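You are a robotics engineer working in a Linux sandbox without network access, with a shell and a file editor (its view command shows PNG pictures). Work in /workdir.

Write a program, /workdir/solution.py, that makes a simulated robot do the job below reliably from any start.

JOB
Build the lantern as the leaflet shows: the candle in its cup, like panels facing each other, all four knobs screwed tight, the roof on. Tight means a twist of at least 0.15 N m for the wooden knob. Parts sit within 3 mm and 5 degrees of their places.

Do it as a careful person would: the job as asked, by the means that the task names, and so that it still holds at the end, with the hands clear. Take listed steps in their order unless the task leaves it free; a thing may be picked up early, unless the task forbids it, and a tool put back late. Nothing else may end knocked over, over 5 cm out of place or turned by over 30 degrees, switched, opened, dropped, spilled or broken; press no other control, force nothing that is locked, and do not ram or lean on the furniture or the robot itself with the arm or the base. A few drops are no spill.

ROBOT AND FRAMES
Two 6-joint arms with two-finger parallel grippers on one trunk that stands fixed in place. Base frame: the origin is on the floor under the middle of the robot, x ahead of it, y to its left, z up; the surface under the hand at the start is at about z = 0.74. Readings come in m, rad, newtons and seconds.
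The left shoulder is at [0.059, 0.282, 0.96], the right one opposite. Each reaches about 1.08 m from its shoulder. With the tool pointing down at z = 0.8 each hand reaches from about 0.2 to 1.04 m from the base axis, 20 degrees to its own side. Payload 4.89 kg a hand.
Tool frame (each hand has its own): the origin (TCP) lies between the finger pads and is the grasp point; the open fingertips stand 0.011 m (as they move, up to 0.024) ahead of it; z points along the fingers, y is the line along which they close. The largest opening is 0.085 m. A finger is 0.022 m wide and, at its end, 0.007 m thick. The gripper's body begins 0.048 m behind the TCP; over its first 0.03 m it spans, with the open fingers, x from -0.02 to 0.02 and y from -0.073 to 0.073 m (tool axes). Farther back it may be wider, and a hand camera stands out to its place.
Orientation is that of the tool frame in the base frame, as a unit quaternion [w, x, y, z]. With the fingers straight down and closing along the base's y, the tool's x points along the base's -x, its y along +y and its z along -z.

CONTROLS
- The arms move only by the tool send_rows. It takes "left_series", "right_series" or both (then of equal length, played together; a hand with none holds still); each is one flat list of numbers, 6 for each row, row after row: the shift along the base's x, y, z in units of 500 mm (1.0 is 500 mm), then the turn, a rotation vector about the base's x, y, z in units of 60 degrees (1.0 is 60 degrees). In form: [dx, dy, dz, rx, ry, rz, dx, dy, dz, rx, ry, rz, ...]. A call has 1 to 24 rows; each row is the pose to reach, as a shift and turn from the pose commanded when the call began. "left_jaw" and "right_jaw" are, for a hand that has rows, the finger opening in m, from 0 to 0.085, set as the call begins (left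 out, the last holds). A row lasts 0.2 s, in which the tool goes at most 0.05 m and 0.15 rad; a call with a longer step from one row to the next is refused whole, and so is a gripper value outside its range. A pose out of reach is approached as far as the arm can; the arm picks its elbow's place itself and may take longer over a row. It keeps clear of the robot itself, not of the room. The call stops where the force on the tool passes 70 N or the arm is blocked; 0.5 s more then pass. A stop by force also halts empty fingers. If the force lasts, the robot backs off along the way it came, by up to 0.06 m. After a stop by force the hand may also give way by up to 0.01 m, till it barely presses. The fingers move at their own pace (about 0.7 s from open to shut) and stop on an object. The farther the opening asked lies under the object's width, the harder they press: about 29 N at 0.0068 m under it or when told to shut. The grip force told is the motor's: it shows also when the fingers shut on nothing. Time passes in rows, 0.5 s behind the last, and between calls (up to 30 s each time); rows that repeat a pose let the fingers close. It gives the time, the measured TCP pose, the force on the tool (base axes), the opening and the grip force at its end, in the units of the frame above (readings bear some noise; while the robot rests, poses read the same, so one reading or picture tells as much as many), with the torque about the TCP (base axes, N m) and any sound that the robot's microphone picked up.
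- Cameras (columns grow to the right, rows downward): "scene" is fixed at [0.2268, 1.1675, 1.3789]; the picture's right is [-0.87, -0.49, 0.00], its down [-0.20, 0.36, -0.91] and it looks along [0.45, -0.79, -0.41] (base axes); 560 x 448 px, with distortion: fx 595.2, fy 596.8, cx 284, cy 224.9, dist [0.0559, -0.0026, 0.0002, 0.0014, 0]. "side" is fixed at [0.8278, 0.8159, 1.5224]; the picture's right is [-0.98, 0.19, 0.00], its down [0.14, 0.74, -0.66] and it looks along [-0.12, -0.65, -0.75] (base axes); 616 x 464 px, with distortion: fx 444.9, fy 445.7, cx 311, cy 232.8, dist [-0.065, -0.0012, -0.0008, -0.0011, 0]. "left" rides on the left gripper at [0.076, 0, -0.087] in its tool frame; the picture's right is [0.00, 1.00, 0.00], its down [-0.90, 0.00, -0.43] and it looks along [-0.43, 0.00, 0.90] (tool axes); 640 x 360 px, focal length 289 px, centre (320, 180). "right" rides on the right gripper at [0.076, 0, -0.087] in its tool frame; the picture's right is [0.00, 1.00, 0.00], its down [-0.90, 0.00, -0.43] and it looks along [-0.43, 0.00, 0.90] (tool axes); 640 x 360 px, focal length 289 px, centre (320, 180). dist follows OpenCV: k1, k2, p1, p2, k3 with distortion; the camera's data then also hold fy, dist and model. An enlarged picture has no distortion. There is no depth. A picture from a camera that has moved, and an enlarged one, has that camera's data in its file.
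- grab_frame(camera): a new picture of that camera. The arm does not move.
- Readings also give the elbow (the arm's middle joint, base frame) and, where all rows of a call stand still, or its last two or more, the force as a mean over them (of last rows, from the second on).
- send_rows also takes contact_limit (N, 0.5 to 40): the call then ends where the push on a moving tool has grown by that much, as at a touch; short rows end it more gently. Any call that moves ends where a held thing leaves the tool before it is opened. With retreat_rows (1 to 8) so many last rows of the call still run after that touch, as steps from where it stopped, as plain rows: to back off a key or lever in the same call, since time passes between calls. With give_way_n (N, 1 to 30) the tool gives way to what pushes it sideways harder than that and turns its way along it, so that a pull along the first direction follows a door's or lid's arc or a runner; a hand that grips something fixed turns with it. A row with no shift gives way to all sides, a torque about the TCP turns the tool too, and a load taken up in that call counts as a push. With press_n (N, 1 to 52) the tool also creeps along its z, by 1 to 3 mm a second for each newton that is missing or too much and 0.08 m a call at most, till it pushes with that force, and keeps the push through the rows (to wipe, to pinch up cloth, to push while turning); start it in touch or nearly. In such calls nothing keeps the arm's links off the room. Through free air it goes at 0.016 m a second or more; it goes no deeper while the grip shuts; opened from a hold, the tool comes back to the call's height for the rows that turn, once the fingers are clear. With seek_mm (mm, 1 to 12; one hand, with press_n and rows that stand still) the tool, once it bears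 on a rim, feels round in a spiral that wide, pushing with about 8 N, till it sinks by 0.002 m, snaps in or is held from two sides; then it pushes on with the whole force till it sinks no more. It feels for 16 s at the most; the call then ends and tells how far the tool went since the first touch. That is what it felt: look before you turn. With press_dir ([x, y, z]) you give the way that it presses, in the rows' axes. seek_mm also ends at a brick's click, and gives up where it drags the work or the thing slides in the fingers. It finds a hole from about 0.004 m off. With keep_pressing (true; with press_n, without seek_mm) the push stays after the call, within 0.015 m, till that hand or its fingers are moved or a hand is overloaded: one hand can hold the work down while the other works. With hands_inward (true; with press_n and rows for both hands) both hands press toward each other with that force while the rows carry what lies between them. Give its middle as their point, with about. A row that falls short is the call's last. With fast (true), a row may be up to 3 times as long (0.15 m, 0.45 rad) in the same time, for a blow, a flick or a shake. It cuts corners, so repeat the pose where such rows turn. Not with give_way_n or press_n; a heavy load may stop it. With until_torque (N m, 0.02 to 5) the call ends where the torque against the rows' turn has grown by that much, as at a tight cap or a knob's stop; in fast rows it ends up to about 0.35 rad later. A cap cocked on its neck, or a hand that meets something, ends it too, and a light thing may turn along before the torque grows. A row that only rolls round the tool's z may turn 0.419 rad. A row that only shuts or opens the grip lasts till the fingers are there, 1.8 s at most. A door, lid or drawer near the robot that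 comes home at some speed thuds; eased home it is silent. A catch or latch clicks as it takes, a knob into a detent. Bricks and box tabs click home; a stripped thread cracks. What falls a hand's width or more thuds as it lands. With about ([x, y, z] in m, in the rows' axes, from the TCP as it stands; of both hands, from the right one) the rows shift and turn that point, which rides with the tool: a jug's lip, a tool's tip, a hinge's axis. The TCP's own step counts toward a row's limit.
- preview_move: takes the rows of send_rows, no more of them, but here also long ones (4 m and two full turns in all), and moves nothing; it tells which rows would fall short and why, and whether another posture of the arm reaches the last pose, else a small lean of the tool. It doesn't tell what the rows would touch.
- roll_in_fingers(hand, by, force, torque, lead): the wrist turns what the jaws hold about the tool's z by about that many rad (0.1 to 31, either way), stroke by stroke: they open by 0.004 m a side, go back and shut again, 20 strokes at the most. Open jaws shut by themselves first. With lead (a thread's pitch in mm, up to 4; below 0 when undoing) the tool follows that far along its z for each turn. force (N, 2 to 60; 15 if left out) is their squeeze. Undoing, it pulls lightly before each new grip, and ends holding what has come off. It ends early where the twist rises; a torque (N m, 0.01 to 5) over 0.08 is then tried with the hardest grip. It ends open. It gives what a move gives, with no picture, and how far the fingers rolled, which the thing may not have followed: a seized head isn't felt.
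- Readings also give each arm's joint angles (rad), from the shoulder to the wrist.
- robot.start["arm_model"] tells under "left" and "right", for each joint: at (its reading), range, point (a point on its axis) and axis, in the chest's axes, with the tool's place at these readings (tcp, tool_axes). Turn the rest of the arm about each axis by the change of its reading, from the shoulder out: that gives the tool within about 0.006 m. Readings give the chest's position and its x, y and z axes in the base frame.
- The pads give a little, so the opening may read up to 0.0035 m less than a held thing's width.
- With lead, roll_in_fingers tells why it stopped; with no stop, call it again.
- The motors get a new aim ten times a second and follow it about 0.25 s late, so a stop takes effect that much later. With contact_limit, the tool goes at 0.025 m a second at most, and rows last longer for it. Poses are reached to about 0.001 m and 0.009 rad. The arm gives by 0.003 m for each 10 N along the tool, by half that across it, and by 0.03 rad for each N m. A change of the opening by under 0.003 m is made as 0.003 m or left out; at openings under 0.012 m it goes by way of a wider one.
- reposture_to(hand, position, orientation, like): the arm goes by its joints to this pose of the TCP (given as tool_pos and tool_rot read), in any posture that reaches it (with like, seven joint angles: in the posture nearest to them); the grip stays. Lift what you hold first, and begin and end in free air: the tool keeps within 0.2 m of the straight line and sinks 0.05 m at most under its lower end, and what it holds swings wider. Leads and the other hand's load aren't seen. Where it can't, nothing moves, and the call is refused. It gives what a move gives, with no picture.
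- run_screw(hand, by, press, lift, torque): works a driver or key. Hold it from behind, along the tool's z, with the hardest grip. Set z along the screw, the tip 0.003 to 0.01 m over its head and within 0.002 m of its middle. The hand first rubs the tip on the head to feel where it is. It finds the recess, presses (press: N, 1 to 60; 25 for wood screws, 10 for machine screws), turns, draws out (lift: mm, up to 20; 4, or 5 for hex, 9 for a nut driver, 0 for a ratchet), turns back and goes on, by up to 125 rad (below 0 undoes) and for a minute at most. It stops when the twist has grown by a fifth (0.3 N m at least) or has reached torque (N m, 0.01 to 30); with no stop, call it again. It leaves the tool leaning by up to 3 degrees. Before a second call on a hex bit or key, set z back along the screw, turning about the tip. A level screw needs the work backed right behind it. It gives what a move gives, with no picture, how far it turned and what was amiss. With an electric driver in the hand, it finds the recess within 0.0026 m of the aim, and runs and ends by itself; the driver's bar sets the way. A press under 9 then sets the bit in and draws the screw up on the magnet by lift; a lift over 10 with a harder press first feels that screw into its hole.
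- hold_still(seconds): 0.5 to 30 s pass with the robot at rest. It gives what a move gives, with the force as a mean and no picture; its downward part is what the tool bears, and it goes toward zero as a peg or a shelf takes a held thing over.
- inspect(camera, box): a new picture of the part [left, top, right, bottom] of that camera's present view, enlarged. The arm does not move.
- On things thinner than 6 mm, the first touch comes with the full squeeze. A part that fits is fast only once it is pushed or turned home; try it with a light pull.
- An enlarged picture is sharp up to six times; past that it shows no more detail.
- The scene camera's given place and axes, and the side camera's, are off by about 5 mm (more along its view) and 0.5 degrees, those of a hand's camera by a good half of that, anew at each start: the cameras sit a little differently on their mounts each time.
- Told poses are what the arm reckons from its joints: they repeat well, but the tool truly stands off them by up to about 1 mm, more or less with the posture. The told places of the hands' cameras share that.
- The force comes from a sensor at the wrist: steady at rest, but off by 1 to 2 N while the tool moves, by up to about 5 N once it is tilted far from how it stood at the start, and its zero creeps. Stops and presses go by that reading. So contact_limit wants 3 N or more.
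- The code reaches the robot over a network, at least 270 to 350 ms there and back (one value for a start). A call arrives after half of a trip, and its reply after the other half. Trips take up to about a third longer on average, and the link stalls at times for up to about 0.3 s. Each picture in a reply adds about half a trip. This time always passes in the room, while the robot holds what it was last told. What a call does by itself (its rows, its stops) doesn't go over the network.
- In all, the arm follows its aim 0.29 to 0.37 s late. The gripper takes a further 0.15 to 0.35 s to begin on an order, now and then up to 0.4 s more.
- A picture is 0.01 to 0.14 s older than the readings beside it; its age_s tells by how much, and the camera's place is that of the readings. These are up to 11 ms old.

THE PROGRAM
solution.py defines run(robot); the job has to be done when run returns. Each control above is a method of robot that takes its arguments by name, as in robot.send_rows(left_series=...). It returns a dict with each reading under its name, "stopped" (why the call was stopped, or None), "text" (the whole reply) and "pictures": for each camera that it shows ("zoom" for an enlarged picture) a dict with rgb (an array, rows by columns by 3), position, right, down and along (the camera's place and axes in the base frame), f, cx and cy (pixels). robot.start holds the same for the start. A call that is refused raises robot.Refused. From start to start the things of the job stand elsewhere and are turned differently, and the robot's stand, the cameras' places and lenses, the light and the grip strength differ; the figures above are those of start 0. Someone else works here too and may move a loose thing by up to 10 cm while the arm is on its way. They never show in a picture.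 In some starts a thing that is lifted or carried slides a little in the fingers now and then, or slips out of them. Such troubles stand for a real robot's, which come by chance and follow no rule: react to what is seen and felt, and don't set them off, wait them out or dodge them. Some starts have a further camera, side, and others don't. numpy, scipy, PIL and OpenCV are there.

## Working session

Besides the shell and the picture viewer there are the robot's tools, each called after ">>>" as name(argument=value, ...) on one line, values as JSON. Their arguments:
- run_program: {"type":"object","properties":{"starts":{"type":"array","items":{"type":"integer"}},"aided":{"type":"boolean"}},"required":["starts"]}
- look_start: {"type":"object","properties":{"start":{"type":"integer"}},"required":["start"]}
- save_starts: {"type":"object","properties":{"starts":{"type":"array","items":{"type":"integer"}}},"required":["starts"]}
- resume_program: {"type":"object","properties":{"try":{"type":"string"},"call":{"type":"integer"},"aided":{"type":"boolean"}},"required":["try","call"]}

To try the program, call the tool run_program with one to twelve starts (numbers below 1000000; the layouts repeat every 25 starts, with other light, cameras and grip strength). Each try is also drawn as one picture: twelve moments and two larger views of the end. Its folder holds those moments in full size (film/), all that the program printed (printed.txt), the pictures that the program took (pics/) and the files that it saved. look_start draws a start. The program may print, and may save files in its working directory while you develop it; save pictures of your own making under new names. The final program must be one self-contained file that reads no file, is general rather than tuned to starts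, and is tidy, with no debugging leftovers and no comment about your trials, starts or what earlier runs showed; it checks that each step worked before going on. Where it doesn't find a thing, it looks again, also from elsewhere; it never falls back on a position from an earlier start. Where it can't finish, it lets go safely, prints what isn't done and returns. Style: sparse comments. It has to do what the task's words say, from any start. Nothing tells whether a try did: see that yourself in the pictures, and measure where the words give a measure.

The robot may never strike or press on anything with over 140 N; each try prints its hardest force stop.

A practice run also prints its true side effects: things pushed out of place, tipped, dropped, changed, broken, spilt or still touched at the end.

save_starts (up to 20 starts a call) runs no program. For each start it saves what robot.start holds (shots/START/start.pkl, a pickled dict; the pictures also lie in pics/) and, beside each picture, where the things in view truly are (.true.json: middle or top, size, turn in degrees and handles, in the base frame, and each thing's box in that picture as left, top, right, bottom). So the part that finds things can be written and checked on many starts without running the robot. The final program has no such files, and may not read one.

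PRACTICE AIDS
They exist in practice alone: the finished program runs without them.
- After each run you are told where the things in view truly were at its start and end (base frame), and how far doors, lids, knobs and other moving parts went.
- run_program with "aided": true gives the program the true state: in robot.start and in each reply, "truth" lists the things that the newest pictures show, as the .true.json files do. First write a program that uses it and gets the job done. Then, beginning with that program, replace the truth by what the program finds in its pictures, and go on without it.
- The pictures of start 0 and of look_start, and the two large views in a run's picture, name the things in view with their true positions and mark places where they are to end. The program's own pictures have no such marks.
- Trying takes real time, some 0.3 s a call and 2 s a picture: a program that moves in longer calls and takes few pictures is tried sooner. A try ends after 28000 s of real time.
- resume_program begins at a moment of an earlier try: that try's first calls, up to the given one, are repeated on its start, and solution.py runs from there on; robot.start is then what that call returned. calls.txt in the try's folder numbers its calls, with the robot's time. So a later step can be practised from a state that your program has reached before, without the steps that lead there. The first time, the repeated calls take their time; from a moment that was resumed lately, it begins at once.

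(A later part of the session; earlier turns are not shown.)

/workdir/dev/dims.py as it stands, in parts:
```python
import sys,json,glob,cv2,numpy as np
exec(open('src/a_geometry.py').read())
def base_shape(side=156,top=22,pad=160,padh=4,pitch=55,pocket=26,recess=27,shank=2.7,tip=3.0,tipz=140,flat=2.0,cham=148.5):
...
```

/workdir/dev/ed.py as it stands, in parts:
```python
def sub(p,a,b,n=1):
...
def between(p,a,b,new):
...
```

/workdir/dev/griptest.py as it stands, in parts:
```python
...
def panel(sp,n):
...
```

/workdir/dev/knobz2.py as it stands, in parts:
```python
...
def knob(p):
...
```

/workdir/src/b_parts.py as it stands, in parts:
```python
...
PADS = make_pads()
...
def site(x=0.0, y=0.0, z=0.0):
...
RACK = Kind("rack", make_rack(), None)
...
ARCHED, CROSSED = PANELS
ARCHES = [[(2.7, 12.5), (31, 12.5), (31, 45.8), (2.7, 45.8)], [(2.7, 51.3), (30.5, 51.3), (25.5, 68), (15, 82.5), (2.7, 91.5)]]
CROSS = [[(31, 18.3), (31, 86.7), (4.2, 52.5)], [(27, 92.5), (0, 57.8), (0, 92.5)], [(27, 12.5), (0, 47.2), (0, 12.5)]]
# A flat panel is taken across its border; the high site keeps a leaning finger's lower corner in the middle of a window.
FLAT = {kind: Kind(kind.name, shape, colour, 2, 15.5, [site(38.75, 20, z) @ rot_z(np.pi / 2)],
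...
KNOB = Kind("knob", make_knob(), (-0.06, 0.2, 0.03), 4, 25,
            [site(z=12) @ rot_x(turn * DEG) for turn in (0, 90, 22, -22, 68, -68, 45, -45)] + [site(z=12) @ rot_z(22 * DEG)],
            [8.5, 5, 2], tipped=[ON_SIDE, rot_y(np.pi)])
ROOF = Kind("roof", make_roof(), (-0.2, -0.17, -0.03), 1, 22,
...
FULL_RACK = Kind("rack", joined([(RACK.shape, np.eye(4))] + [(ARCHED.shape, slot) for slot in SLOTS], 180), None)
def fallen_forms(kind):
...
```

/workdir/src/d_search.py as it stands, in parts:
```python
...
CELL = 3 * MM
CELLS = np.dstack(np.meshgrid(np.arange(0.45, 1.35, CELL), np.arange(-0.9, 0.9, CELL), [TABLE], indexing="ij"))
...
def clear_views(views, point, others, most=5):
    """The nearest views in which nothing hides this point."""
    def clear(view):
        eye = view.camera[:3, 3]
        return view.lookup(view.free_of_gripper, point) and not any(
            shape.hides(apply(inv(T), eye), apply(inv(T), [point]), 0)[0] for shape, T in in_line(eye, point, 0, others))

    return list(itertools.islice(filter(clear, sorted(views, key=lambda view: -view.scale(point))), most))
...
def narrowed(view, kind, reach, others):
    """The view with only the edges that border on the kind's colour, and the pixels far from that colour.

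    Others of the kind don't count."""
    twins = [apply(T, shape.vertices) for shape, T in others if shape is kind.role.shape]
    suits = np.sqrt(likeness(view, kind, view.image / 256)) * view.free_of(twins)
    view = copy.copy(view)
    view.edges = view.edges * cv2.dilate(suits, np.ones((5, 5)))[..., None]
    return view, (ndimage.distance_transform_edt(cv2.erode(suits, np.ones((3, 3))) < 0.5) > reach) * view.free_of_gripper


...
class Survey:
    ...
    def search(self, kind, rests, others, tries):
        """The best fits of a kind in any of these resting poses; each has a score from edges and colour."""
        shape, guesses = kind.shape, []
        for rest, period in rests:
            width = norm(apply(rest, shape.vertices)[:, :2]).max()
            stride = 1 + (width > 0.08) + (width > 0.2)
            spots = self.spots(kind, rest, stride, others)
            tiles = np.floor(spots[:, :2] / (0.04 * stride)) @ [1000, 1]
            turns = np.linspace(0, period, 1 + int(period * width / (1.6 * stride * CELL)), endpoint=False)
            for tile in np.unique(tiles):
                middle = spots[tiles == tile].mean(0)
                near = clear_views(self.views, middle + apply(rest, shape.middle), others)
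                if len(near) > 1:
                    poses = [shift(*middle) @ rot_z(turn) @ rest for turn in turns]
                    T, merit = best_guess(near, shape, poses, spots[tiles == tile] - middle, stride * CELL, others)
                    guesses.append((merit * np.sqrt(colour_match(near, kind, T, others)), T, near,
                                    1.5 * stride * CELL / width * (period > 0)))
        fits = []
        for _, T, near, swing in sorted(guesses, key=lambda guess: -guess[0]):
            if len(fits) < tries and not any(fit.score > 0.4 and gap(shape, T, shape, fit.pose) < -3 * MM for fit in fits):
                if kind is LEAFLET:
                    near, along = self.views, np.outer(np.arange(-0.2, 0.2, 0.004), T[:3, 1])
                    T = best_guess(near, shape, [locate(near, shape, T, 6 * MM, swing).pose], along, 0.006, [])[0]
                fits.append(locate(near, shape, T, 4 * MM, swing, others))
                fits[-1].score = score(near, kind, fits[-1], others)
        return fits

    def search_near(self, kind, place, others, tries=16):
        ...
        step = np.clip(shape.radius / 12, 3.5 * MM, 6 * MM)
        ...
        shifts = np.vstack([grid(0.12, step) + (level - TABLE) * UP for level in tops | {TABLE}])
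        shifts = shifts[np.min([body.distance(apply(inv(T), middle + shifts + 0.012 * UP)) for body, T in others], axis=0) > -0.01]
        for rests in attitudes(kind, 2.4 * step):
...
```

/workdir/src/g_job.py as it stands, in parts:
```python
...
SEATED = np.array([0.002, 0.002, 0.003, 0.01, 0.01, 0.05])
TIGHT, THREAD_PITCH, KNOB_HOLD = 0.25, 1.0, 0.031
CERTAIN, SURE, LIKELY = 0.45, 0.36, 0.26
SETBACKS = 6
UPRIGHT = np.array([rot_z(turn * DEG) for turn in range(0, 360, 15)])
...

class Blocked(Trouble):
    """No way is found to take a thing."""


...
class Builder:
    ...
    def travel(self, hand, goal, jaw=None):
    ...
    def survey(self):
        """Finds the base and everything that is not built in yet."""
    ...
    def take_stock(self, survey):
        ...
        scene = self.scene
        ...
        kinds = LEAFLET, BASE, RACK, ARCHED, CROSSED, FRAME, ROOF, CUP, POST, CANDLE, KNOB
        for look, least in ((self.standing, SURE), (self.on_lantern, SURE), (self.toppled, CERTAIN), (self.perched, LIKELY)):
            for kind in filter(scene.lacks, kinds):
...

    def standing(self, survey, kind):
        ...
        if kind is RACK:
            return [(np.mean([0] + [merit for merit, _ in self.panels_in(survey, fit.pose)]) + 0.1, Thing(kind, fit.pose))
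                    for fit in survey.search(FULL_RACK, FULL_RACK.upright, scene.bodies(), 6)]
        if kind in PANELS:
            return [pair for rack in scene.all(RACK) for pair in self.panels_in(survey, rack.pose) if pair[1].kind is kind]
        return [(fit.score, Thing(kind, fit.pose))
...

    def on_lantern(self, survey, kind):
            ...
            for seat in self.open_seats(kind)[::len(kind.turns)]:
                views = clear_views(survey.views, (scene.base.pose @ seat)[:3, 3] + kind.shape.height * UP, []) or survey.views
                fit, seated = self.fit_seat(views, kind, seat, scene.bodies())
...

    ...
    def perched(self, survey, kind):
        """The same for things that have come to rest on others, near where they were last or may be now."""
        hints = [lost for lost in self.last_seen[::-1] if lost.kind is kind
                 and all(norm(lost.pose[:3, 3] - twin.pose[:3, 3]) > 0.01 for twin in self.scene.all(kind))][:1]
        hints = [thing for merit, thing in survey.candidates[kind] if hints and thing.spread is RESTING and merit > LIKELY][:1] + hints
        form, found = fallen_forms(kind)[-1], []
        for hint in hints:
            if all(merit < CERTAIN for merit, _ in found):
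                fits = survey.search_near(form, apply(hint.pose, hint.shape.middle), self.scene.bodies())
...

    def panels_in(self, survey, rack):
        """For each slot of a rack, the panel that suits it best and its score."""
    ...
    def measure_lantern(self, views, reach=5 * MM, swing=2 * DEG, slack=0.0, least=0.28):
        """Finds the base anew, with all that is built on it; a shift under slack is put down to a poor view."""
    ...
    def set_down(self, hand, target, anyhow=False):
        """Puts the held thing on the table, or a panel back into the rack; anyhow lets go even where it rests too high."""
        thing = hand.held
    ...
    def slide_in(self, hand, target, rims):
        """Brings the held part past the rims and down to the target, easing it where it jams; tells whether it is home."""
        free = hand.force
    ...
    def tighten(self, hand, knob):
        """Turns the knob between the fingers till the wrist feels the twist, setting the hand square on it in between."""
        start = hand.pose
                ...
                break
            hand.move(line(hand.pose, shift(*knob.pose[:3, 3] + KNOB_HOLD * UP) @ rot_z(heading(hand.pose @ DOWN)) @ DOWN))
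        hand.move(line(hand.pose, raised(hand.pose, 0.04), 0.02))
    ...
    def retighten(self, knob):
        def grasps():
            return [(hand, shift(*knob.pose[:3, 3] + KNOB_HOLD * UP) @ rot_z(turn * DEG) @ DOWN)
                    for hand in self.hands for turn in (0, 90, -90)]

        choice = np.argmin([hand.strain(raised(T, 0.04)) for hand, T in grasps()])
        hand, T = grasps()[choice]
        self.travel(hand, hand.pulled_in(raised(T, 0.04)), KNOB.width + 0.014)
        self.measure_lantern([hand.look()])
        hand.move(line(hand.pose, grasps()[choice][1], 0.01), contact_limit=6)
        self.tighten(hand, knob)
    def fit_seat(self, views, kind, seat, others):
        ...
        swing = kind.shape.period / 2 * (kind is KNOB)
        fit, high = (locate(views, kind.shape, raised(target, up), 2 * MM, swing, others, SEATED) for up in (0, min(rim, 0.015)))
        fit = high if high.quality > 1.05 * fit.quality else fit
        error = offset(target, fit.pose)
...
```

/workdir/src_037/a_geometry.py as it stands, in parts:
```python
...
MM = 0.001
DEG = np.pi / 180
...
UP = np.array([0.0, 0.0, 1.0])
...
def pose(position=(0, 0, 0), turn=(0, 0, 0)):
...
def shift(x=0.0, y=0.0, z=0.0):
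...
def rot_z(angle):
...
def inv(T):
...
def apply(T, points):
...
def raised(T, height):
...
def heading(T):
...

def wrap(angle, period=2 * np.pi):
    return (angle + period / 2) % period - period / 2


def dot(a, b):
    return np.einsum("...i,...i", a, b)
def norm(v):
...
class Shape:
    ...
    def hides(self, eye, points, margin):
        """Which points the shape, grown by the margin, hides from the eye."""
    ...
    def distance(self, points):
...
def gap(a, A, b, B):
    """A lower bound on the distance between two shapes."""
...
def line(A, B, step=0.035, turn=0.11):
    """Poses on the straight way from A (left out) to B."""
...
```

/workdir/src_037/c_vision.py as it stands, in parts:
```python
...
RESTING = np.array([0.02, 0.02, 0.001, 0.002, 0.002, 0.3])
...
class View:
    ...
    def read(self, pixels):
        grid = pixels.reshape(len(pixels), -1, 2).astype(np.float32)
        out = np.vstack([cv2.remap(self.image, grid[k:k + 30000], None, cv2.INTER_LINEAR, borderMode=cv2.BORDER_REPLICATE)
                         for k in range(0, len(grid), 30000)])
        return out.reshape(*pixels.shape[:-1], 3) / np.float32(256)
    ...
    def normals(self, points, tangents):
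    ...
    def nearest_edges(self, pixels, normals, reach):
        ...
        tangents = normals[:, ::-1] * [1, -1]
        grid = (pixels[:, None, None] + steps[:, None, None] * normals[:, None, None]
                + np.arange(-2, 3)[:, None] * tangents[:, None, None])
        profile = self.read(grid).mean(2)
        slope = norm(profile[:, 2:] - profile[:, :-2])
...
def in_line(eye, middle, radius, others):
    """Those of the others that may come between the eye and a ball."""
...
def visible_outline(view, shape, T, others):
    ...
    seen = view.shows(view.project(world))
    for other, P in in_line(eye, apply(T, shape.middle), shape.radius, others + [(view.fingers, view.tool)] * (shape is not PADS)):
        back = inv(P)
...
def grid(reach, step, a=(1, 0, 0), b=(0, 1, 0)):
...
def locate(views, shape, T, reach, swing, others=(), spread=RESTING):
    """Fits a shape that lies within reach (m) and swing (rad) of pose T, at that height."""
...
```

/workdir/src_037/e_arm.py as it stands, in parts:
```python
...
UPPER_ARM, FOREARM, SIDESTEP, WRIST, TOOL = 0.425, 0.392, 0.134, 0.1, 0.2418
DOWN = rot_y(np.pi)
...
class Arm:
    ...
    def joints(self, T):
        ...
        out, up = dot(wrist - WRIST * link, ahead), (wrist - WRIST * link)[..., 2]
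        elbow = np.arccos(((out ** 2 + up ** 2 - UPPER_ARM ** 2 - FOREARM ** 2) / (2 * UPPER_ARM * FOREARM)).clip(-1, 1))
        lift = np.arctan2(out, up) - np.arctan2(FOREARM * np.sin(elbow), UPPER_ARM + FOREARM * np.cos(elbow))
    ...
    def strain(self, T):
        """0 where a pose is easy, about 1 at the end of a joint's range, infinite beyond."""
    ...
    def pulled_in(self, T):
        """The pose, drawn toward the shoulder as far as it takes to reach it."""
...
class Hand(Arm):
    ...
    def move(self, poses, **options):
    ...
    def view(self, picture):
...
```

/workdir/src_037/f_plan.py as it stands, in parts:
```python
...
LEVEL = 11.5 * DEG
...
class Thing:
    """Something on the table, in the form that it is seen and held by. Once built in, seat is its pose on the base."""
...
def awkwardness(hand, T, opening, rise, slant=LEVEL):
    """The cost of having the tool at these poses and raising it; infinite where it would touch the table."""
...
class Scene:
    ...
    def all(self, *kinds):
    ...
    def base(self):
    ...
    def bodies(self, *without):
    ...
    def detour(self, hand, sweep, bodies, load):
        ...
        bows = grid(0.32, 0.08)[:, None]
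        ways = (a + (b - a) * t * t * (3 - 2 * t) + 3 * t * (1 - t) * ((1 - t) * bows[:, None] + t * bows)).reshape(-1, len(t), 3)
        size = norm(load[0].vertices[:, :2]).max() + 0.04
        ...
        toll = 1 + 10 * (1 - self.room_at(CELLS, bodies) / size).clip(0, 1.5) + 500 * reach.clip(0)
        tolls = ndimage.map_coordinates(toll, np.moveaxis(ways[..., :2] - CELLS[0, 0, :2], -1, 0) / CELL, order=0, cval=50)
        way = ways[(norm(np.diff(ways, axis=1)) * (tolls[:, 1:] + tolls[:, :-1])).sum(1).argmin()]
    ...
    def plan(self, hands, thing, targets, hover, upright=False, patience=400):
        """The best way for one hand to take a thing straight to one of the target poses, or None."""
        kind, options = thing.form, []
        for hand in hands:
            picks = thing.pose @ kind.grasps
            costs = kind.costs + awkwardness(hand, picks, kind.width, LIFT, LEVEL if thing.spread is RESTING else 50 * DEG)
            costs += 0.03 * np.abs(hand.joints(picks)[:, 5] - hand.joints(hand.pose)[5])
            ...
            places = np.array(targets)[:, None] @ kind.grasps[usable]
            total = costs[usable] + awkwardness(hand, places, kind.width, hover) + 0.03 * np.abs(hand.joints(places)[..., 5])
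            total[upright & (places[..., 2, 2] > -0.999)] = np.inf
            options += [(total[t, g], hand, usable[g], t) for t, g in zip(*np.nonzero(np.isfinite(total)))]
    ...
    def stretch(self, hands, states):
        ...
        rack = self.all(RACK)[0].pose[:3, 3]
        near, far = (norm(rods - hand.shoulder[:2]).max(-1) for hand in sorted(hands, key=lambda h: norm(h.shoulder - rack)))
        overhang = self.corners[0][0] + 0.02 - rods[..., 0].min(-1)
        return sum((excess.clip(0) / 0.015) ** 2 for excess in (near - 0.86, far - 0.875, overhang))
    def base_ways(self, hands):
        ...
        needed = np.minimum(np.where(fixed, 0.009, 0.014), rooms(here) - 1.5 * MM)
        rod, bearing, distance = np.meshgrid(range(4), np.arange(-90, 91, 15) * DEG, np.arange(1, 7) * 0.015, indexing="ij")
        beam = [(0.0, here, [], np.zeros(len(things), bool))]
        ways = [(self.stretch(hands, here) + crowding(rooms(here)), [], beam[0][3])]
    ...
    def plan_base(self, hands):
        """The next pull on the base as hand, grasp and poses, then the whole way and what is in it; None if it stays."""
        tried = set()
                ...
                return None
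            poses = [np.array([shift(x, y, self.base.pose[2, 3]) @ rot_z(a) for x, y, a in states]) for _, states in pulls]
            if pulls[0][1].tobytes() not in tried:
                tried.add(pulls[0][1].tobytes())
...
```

```bash
cd /workdir && python3 - <<'EOF'
exec(open('dev/ed.py').read())
sub('a_geometry.py','''def wrap(angle, period=2 * np.pi):
    return (angle + period / 2) % period - period / 2


''','')
sub('b_parts.py','''(2.7, 45.8)], [(2.7, 51.3)''','''(2.7, 45.8)],
          [(2.7, 51.3)''')
sub('b_parts.py','''# A flat panel is taken across its border; the high site keeps a leaning finger's lower corner in the middle of a window.''',
 '''# A flat panel is taken across its border; the high site keeps a leaning finger's lower corner amid a window.''')
sub('b_parts.py',''' 45, -45)] + [site(z=12) @ rot_z(22 * DEG)],
            [8.5, 5, 2],''',''' 45, -45)]
            + [site(z=12) @ rot_z(22 * DEG)], [8.5, 5, 2],''')
sub('c_vision.py','''        grid = pixels.reshape(len(pixels), -1, 2).astype(np.float32)
        out = np.vstack([cv2.remap(self.image, grid[k:k + 30000], None, cv2.INTER_LINEAR, borderMode=cv2.BORDER_REPLICATE)
                         for k in range(0, len(grid), 30000)])''','''        rows = pixels.reshape(len(pixels), -1, 2).astype(np.float32)
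        out = np.vstack([cv2.remap(self.image, rows[k:k + 30000], None, cv2.INTER_LINEAR,
                                   borderMode=cv2.BORDER_REPLICATE) for k in range(0, len(rows), 30000)])''')
sub('c_vision.py','''    for other, P in in_line(eye, apply(T, shape.middle), shape.radius, others + [(view.fingers, view.tool)] * (shape is not PADS)):''',
'''    others = others + [(view.fingers, view.tool)] * (shape is not PADS)
    for other, P in in_line(eye, apply(T, shape.middle), shape.radius, others):''')
sub('c_vision.py','''        grid = (pixels[:, None, None] + steps[:, None, None] * normals[:, None, None]
                + np.arange(-2, 3)[:, None] * tangents[:, None, None])
        profile = self.read(grid).mean(2)''','''        profile = self.read(pixels[:, None, None] + steps[:, None, None] * normals[:, None, None]
                            + np.arange(-2, 3)[:, None] * tangents[:, None, None]).mean(2)''')
sub('d_search.py','''            shape.hides(apply(inv(T), eye), apply(inv(T), [point]), 0)[0] for shape, T in in_line(eye, point, 0, others))''',
'''            shape.hides(apply(inv(T), eye), apply(inv(T), [point]), 0)[0]
            for shape, T in in_line(eye, point, 0, others))''')
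sub('d_search.py','''    return view, (ndimage.distance_transform_edt(cv2.erode(suits, np.ones((3, 3))) < 0.5) > reach) * view.free_of_gripper''',
'''    far = ndimage.distance_transform_edt(cv2.erode(suits, np.ones((3, 3))) < 0.5) > reach
    return view, far * view.free_of_gripper''')
sub('d_search.py','''            if len(fits) < tries and not any(fit.score > 0.4 and gap(shape, T, shape, fit.pose) < -3 * MM for fit in fits):''',
'''            if len(fits) < tries and all(gap(shape, T, shape, fit.pose) > -3 * MM for fit in fits if fit.score > 0.4):''')
sub('d_search.py','''        shifts = shifts[np.min([body.distance(apply(inv(T), middle + shifts + 0.012 * UP)) for body, T in others], axis=0) > -0.01]''',
'''        room = np.min([body.distance(apply(inv(T), middle + shifts + 0.012 * UP)) for body, T in others], axis=0)
        shifts = shifts[room > -0.01]''')
sub('e_arm.py','''        elbow = np.arccos(((out ** 2 + up ** 2 - UPPER_ARM ** 2 - FOREARM ** 2) / (2 * UPPER_ARM * FOREARM)).clip(-1, 1))''',
'''        cosine = (out ** 2 + up ** 2 - UPPER_ARM ** 2 - FOREARM ** 2) / (2 * UPPER_ARM * FOREARM)
        elbow = np.arccos(cosine.clip(-1, 1))''')
sub('f_plan.py','''        ways = (a + (b - a) * t * t * (3 - 2 * t) + 3 * t * (1 - t) * ((1 - t) * bows[:, None] + t * bows)).reshape(-1, len(t), 3)''',
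'''        ways = a + (b - a) * t * t * (3 - 2 * t) + 3 * t * (1 - t) * ((1 - t) * bows[:, None] + t * bows)
        ways = ways.reshape(-1, len(t), 3)''')
sub('f_plan.py','''        tolls = ndimage.map_coordinates(toll, np.moveaxis(ways[..., :2] - CELLS[0, 0, :2], -1, 0) / CELL, order=0, cval=50)''',
'''        cells = np.moveaxis(ways[..., :2] - CELLS[0, 0, :2], -1, 0) / CELL
        tolls = ndimage.map_coordinates(toll, cells, order=0, cval=50)''')
sub('f_plan.py','''        kind, options = thing.form, []
''','''        kind, options, slant = thing.form, [], LEVEL if thing.spread is RESTING else 50 * DEG
''')
sub('f_plan.py','''LIFT, LEVEL if thing.spread is RESTING else 50 * DEG)''','''LIFT, slant)''')
sub('f_plan.py','''            total = costs[usable] + awkwardness(hand, places, kind.width, hover) + 0.03 * np.abs(hand.joints(places)[..., 5])''',
'''            total = costs[usable] + awkwardness(hand, places, kind.width, hover)
            total += 0.03 * np.abs(hand.joints(places)[..., 5])''')
sub('f_plan.py','''        near, far = (norm(rods - hand.shoulder[:2]).max(-1) for hand in sorted(hands, key=lambda h: norm(h.shoulder - rack)))''',
'''        near, far = (norm(rods - hand.shoulder[:2]).max(-1)
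                     for hand in sorted(hands, key=lambda hand: norm(hand.shoulder - rack)))''')
sub('f_plan.py','''np.meshgrid(range(4), np.arange(-90, 91, 15) * DEG, np.arange(1, 7) * 0.015, indexing="ij")''',
'''np.meshgrid(range(4), np.arange(-90, 91, 15) * DEG, np.arange(1, 7) * 0.015,
                                             indexing="ij")''')
sub('f_plan.py','''then the whole way and what is in it; None if it stays."""''','''then the whole way and what is in it, or None."""''')
sub('f_plan.py','''@ rot_z(a) for x, y, a in states]) for _, states in pulls]''','''@ rot_z(a) for x, y, a in states])
                     for _, states in pulls]''')
sub('g_job.py','''        for look, least in ((self.standing, SURE), (self.on_lantern, SURE), (self.toppled, CERTAIN), (self.perched, LIKELY)):''',
'''        looks = (self.standing, SURE), (self.on_lantern, SURE), (self.toppled, CERTAIN), (self.perched, LIKELY)
        for look, least in looks:''')
sub('g_job.py','''            return [(np.mean([0] + [merit for merit, _ in self.panels_in(survey, fit.pose)]) + 0.1, Thing(kind, fit.pose))
                    for fit in survey.search(FULL_RACK, FULL_RACK.upright, scene.bodies(), 6)]''',
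'''            racks = [fit.pose for fit in survey.search(FULL_RACK, FULL_RACK.upright, scene.bodies(), 6)]
            return [(np.mean([0] + [merit for merit, _ in self.panels_in(survey, T)]) + 0.1, Thing(kind, T))
                    for T in racks]''')
sub('g_job.py','''            return [pair for rack in scene.all(RACK) for pair in self.panels_in(survey, rack.pose) if pair[1].kind is kind]''',
'''            return [(merit, panel) for rack in scene.all(RACK) for merit, panel in self.panels_in(survey, rack.pose)
                    if panel.kind is kind]''')
sub('g_job.py','''                views = clear_views(survey.views, (scene.base.pose @ seat)[:3, 3] + kind.shape.height * UP, []) or survey.views''',
'''                top = (scene.base.pose @ seat)[:3, 3] + kind.shape.height * UP
                views = clear_views(survey.views, top, []) or survey.views''')
sub('g_job.py','''        hints = [thing for merit, thing in survey.candidates[kind] if hints and thing.spread is RESTING and merit > LIKELY][:1] + hints
''','''        likely = [thing for merit, thing in survey.candidates[kind] if thing.spread is RESTING and merit > LIKELY]
''')
sub('g_job.py','''        for hint in hints:
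''','''        for hint in hints and likely[:1] + hints:
''')
sub('g_job.py','''"""Puts the held thing on the table, or a panel back into the rack; anyhow lets go even where it rests too high."""''',
'''"""Puts the held thing on the table, or a panel into the rack; anyhow lets go even where it rests too high."""''')
sub('g_job.py','''"""Brings the held part past the rims and down to the target, easing it where it jams; tells whether it is home."""''',
'''"""Brings the held part past the rims down to the target, easing it where it jams; tells whether it is home."""''')
sub('g_job.py','''"""Turns the knob between the fingers till the wrist feels the twist, setting the hand square on it in between."""''',
'''"""Turns the knob in the fingers till the wrist feels the twist, setting the hand square on it in between."""''')
sub('g_job.py','''            hand.move(line(hand.pose, shift(*knob.pose[:3, 3] + KNOB_HOLD * UP) @ rot_z(heading(hand.pose @ DOWN)) @ DOWN))''',
'''            hand.move(line(hand.pose, knob_hold(knob, heading(hand.pose @ DOWN))))''')
sub('g_job.py','''        def grasps():
            return [(hand, shift(*knob.pose[:3, 3] + KNOB_HOLD * UP) @ rot_z(turn * DEG) @ DOWN)
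                    for hand in self.hands for turn in (0, 90, -90)]

        choice = np.argmin([hand.strain(raised(T, 0.04)) for hand, T in grasps()])
        hand, T = grasps()[choice]
        self.travel(hand, hand.pulled_in(raised(T, 0.04)), KNOB.width + 0.014)
        self.measure_lantern([hand.look()])
        hand.move(line(hand.pose, grasps()[choice][1], 0.01), contact_limit=6)''','''        hand, turn = min(itertools.product(self.hands, (0, 90 * DEG, -90 * DEG)),
                         key=lambda way: way[0].strain(raised(knob_hold(knob, way[1]), 0.04)))
        self.travel(hand, hand.pulled_in(raised(knob_hold(knob, turn), 0.04)), KNOB.width + 0.014)
        self.measure_lantern([hand.look()])
        hand.move(line(hand.pose, knob_hold(knob, turn), 0.01), contact_limit=6)''')
sub('g_job.py','''class Blocked(''','''def knob_hold(knob, turn):
    """The tool's pose for turning a knob that sits on its rod."""
    return shift(*knob.pose[:3, 3] + KNOB_HOLD * UP) @ rot_z(turn) @ DOWN


class Blocked(''')
sub('g_job.py','''        fit, high = (locate(views, kind.shape, raised(target, up), 2 * MM, swing, others, SEATED) for up in (0, min(rim, 0.015)))''',
'''        fit, high = (locate(views, kind.shape, raised(target, up), 2 * MM, swing, others, SEATED)
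                     for up in (0, min(rim, 0.015)))''')
EOF
awk 'length>120 && !/# dbg$/ {print FILENAME": "$0}' src/*.py; grep -n "torque" src/*.py; grep -n "wrap(" dev/*.py | head -3; python3 build.py final; grep -n "#" solution.py
```

```text
src/e_arm.py:97:        self.torque = np.array(reply[f"{self.name}_ft_torque"])
src/g_job.py:571:            hand.note(self.robot.roll_in_fingers(hand=hand.name, by=turn, force=15, torque=TIGHT, lead=THREAD_PITCH))
22:# ---------------------------------------------------------------- poses
105:# ---------------------------------------------------------------- shapes
233:# ---------------------------------------------------------------- the gripper and the kit
423:# A flat panel is taken across its border; the high site keeps a leaning finger's lower corner amid a window.
450:# ---------------------------------------------------------------- pictures and model fitting
742:# ---------------------------------------------------------------- finding things
923:            if kind is FRAME:  # Its sheen hides its colour when it leans.
931:# ---------------------------------------------------------------- the arms
1095:# ---------------------------------------------------------------- the table and the ways across it
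1455:# ---------------------------------------------------------------- the job
1458:# Where the left hand looks from: x, y, its turn and its forward tilt in degrees.
1474:# For each kind, in the leaflet's order: its seats in the base's frame, how far above a seat (mm) it meets a rim,
1475:# and the kind that it fits into.
1516:    # ------------------------------------------------ getting about
1538:    # ------------------------------------------------ looking
1700:    # ------------------------------------------------ taking and setting down
1819:    # ------------------------------------------------ the base
1842:    # ------------------------------------------------ building in
1872:            # The held frame hides the lantern from the hand's camera.
2053:    # ------------------------------------------------ the whole
```

```bash
cd /workdir && python3 - <<'EOF'
exec(open('dev/ed.py').read())
sub('e_arm.py','''_ft_torque"])
''','''_ft_torque"])  # dbg
''')
between('g_job.py','''        hints = [lost for lost in self.last_seen[::-1]''','''            if all(merit < CERTAIN''','''        lost = [thing for thing in self.last_seen if thing.kind is kind
                and all(norm(thing.pose[:3, 3] - twin.pose[:3, 3]) > 0.01 for twin in self.scene.all(kind))]
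        if not lost:
            return []
        likely = [thing for merit, thing in survey.candidates[kind] if thing.spread is RESTING and merit > LIKELY]
        form, found = fallen_forms(kind)[-1], []
        for hint in likely[:1] + lost[-1:]:
''')
EOF
grep -n -A16 "def perched" src/g_job.py; python3 build.py && timeout 500 python3 dev/mock.py 3 7 && timeout 300 python3 dev/stock.py 037_start89 024_start51; rm -rf src_040; cp -r src src_040
```

```text
176:    def perched(self, survey, kind):
177-        """The same for things that have come to rest on others, near where they were last or may be now."""
178-        lost = [thing for thing in self.last_seen if thing.kind is kind
179-                and all(norm(thing.pose[:3, 3] - twin.pose[:3, 3]) > 0.01 for twin in self.scene.all(kind))]
180-        if not lost:
181-            return []
182-        likely = [thing for merit, thing in survey.candidates[kind] if thing.spread is RESTING and merit > LIKELY]
183-        form, found = fallen_forms(kind)[-1], []
184-        for hint in likely[:1] + lost[-1:]:
185-            if all(merit < CERTAIN for merit, _ in found):
186-                fits = survey.search_near(form, apply(hint.pose, hint.shape.middle), self.scene.bodies())
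187-                found += [(fit.score, Thing(form, fit.pose, PERCHED)) for fit in fits]
188-        return found
189-
190-    def panels_in(self, survey, rack):
191-        """For each slot of a rack, the panel that suits it best and its score."""
192-        found = []
3 ok cpu 10 rows 1841 base (733.3 12.5 740.0|142.0 t0.0) str 0.0 pulls 1 blk [] staged [] maxcost 1.26
7 ok cpu 16 rows 2054 base (703.8 -50.4 740.0|-26.1 t0.0) str 0.0 pulls 3 blk ['cup'] staged ['cup', 'knob'] maxcost 2.93
_start89 []  leaf 0.54/0.00 base 0.44/0.00 top  0.68/0.00 roof 0.45/0.00 cup 0.40/0.00 post 0.45/0.00 cand 0.55/0.00 knob 0.46/0.00 slots ['0.40', '0.31', '0.31', '0.40'] (874.0 164.7 740.2|-0.0 t0.1) 19s
_start51 []  leaf 0.46/0.00 base 0.48/0.00 top  0.68/0.00 roof 0.62/0.00 cup 0.55/0.00 post 0.46/0.00 cand 0.58/0.00 knob 0.46/0.00 slots ['0.39', '0.38', '0.31', '0.37'] (875.0 116.0 740.6|0.1 t0.1) 19s
```

>>> run_program(starts=[96])

```text
start 96: the program ran to its end; ended at 2419 s after 720 calls; force stops 0; side effects: none; picture: runs/040_start96/film.png
truly, at the start (base frame, m): lantern base middle [0.897, 0.071, 0.815], turned 65.0 degrees; candle cup middle [0.654, -0.134, 0.749], turned -152.0 degrees; flameless candle middle [0.665, -0.287, 0.778], turned 143.0 degrees; corner post middle [0.78, 0.358, 0.795], turned -99.0 degrees; corner post middle [0.752, 0.497, 0.795], turned -110.0 degrees; corner post middle [0.8, 0.434, 0.795], turned -116.0 degrees; corner post middle [0.969, 0.385, 0.795], turned -121.0 degrees; arched panel middle [0.762, 0.265, 0.799], turned -90.0 degrees; crossed panel middle [0.804, 0.265, 0.799], turned -90.0 degrees; arched panel middle [0.846, 0.265, 0.799], turned -90.0 degrees; crossed panel middle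 [0.888, 0.265, 0.799], turned -90.0 degrees; top frame middle [0.922, -0.183, 0.746], turned 86.0 degrees; lantern roof middle [0.778, -0.197, 0.771], turned 87.0 degrees; wooden knob middle [0.728, -0.309, 0.753], turned -8.0 degrees; wooden knob middle [0.8, -0.404, 0.753], turned 73.0 degrees; wooden knob middle [0.988, -0.363, 0.753], turned 30.0 degrees
truly, at the end (base frame, m): lantern base middle [0.729, 0.012, 0.815], turned 65.0 degrees; candle cup middle [0.73, 0.013, 0.771], turned 169.0 degrees; flameless candle middle [0.73, 0.013, 0.804], turned 146.0 degrees; corner post middle [0.703, 0.085, 0.817], turned -115.0 degrees; corner post middle [0.657, -0.014, 0.817], turned -115.0 degrees; corner post middle [0.801, 0.039, 0.817], turned -115.0 degrees; corner post middle [0.755, -0.059, 0.817], turned -116.0 degrees; arched panel middle [0.706, -0.036, 0.819], turned -25.0 degrees; crossed panel middle [0.68, 0.035, 0.819], turned 65.0 degrees; arched panel middle [0.752, 0.061, 0.819], turned -25.0 degrees; crossed panel middle [0.778, -0.01, 0.819], turned -115.0 degrees; top frame middle [0.728, 0.012, 0.878], turned 65.0 degrees; lantern roof middle [0.727, 0.012, 0.908], turned 155.0 degrees; wooden knob middle [0.755, -0.059, 0.897], turned 86.0 degrees; wooden knob middle [0.657, -0.014, 0.897], turned 16.0 degrees; wooden knob middle [0.801, 0.039, 0.897], turned 124.0 degrees
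Setback: the post slipped out of the fingers
Setback: the post slipped out of the fingers
Setback: the post slipped out of the fingers
Setback: the post slipped out of the fingers
Setback: the post slipped out of the fingers
The lantern is built.
```

```bash
cd /workdir && grep -n "SETBACK\|plan post\|width\|TEXT.*left the tool\|measure post\|found post.*\(toppled\|perched\) 0.[3-9]\|grip post" runs/040_start96/log.txt | sed -n 4,75p | cut -c1-180
```

```text
133:#87   width 0.0416
154:#101 plan post left (752.0 496.5 845.6|161.0 t0.0) -> (658.0 -14.5 867.0|154.6 t0.1) 0.01
157:#104   measure post (752.2 496.6 741.5|70.1 t0.1) <0.17 0.22 -0.02|0.03 -0.03 -0.90> q 0.86 n 365
160:#106   width 0.0239
167:#114   grip post <-0.13 0.04 -0.93|-0.03 -0.06 0.00> q 0.72 0.72 n 338
184:#122 plan post left (779.3 357.5 845.8|171.0 t0.1) -> (705.3 83.1 867.9|154.6 t0.0) 0.01
186:#124   measure post (779.5 357.6 741.7|80.8 t0.1) <0.12 0.22 -0.05|0.00 -0.03 -0.22> q 0.86 n 365
189:#126   width 0.0239
195:#133   grip post <-0.02 0.42 -0.60|-0.30 0.03 0.06> q 0.70 0.70 n 314
213:#142 plan post left (799.4 433.8 845.7|154.6 t0.1) -> (802.7 37.0 868.4|154.6 t0.0) 0.04
215:#144   measure post (799.5 434.0 741.6|63.6 t0.1) <0.19 0.12 -0.06|-0.01 -0.00 -0.95> q 0.81 n 365
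218:#146   width 0.0239
224:#153   grip post <-0.60 -0.04 -0.42|-0.01 -0.17 -0.19> q 0.68 0.68 n 338
243:#163 plan post left (967.8 385.1 845.0|150.1 t7.5) -> (755.3 -60.3 867.7|154.5 t7.6) 0.15
245:#165   measure post (968.7 384.4 741.4|59.0 t0.0) <-0.26 -0.02 0.39|-0.04 0.00 -1.13> q 0.86 n 363
248:#167   width 0.0239
251:#170 TEXT ['stopped in row 4 (left hand): the held thing left the tool; the commanded pose is now the measured one']
252:#170 SETBACK the post slipped out of the fingers
300:#207   found post (991.8 273.7 753.9|179.2 t90.0) toppled 0.6
302:#207 plan post left (994.9 269.1 767.5|123.7 t37.5) -> (855.0 463.5 844.4|-90.0 t52.5) 2.93
305:#210   measure post (1052.3 183.7 753.8|-12.6 t90.0) <-0.66 1.33 -0.20|-0.01 0.00 -0.22> q 0.78 n 359
308:#212   width 0.0239
311:#215 TEXT ['heard: thud', 'stopped in row 13 (left hand): the held thing left the tool; the commanded pose is now the measured one']
312:#215 SETBACK the post slipped out of the fingers
362:#252   found post (937.1 233.0 752.5|157.8 t90.0) toppled 0.52
364:#252 plan post left (906.5 137.2 768.3|72.3 t22.5) -> (839.8 445.9 840.5|-165.0 t112.5) 3.18
367:#255   measure post (937.2 233.5 753.9|128.3 t90.0) <0.07 0.48 1.41|-0.01 0.01 -0.01> q 0.88 n 292
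370:#257   width 0.0239
373:#260 TEXT ['heard: thud', 'stopped in row 21 (left hand): the held thing left the tool; the commanded pose is now the measured one']
374:#260 SETBACK the post slipped out of the fingers
420:#297   found post (657.2 276.3 753.5|86.3 t90.0) toppled 0.52
422:#297 plan post left (639.9 173.4 767.1|80.4 t37.5) -> (706.9 446.5 844.4|-165.0 t52.5) 3.13
425:#300   measure post (658.0 276.1 753.9|81.6 t90.0) <0.72 -0.20 0.38|-0.00 0.00 -0.12> q 0.89 n 288
428:#302   width 0.0239
430:#304 TEXT ['stopped in row 7 (left hand): the held thing left the tool; the commanded pose is now the measured one']
431:#304 SETBACK the post slipped out of the fingers
481:#343   found post (649.5 254.9 753.9|9.8 t90.0) toppled 0.52
483:#343 plan post left (648.8 249.3 767.4|-97.1 t37.5) -> (706.9 446.5 844.4|-165.0 t52.5) 2.72
486:#346   measure post (637.2 149.9 753.9|-171.8 t90.0) <1.34 4.16 -0.00|0.00 -0.00 0.01> q 0.84 n 287
487:#346 plan post left (650.1 253.5 767.4|-97.1 t37.5) -> (706.9 446.5 844.4|-165.0 t52.5) 2.67
489:#348   measure post (637.1 148.3 754.2|-177.6 t90.0) <-0.04 -1.57 0.29|0.01 0.00 0.02> q 0.84 n 288
492:#350   width 0.0239
498:#356   grip post <-1.81 -0.35 3.17|0.05 -0.35 -0.25> q 0.77 0.85 n 268
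511:#363 plan post left (718.7 449.7 844.0|-165.0 t7.5) -> (754.6 -60.7 867.5|154.5 t7.5) 0.13
513:#365   measure post (724.4 451.4 740.7|14.6 t0.0) <4.45 1.36 0.70|-0.03 -0.01 -0.36> q 0.87 n 361
514:#365 plan post left (723.2 451.1 844.7|-165.4 t7.5) -> (754.6 -60.7 867.5|154.5 t7.5) 0.13
516:#367   measure post (724.2 451.4 741.0|14.7 t0.0) <-0.29 0.05 0.34|-0.02 -0.01 0.03> q 0.88 n 361
519:#369   width 0.0239
526:#377   grip post <0.24 0.05 1.54|-0.07 -0.09 -0.01> q 0.74 0.74 n 329
543:#387   grip post <-0.08 0.03 0.23|0.01 0.08 -0.01> q 0.88 0.88 n 327
551:#392 plan post left (709.7 447.7 849.9|-165.3 t45.0) -> (720.0 503.9 766.9|-90.0 t45.0) 2.95
553:#394   measure post (724.2 451.2 741.0|14.5 t0.1) <0.03 -0.25 -0.02|-0.01 -0.00 -0.21> q 0.86 n 297
556:#396   width 0.0239
560:#400 TEXT ['heard: thud', 'stopped in row 21 (left hand): the held thing left the tool; the commanded pose is now the measured one']
561:#400 SETBACK the post slipped out of the fingers
611:#439   found post (719.2 408.6 754.1|-71.1 t90.0) toppled 0.62
613:#439 plan post left (719.4 514.7 766.2|-90.1 t45.0) -> (708.3 446.9 846.1|-165.0 t45.0) 2.66
616:#442   measure post (719.9 409.9 753.9|-69.6 t90.0) <0.67 1.23 -0.18|0.00 0.00 0.13> q 0.90 n 319
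619:#444   width 0.0239
625:#450   grip post <0.20 -0.11 0.26|0.07 0.28 -0.03> q 0.86 0.86 n 299
634:#455 plan post left (720.0 450.0 844.1|-165.0 t0.0) -> (754.9 -61.5 867.2|154.3 t0.1) 0.12
636:#457   measure post (720.1 449.8 740.7|-164.9 t0.0) <0.09 -0.19 0.74|-0.03 -0.00 0.07> q 0.88 n 365
639:#459   width 0.0239
646:#467   grip post <0.02 -0.22 -1.49|0.08 -0.17 0.30> q 0.70 0.70 n 338
668:#479   width 0.006
703:#504   width 0.006
729:#523   width 0.006
759:#546   width 0.006
801:#575   width 0.042
832:#595   width 0.0248
868:#619   width 0.0248
904:#643   width 0.0248
```

```bash
cd /workdir && sed -i 's/^SETBACKS = 6/SETBACKS = 12/' src/g_job.py && python3 build.py
```

```text
(no output)
```

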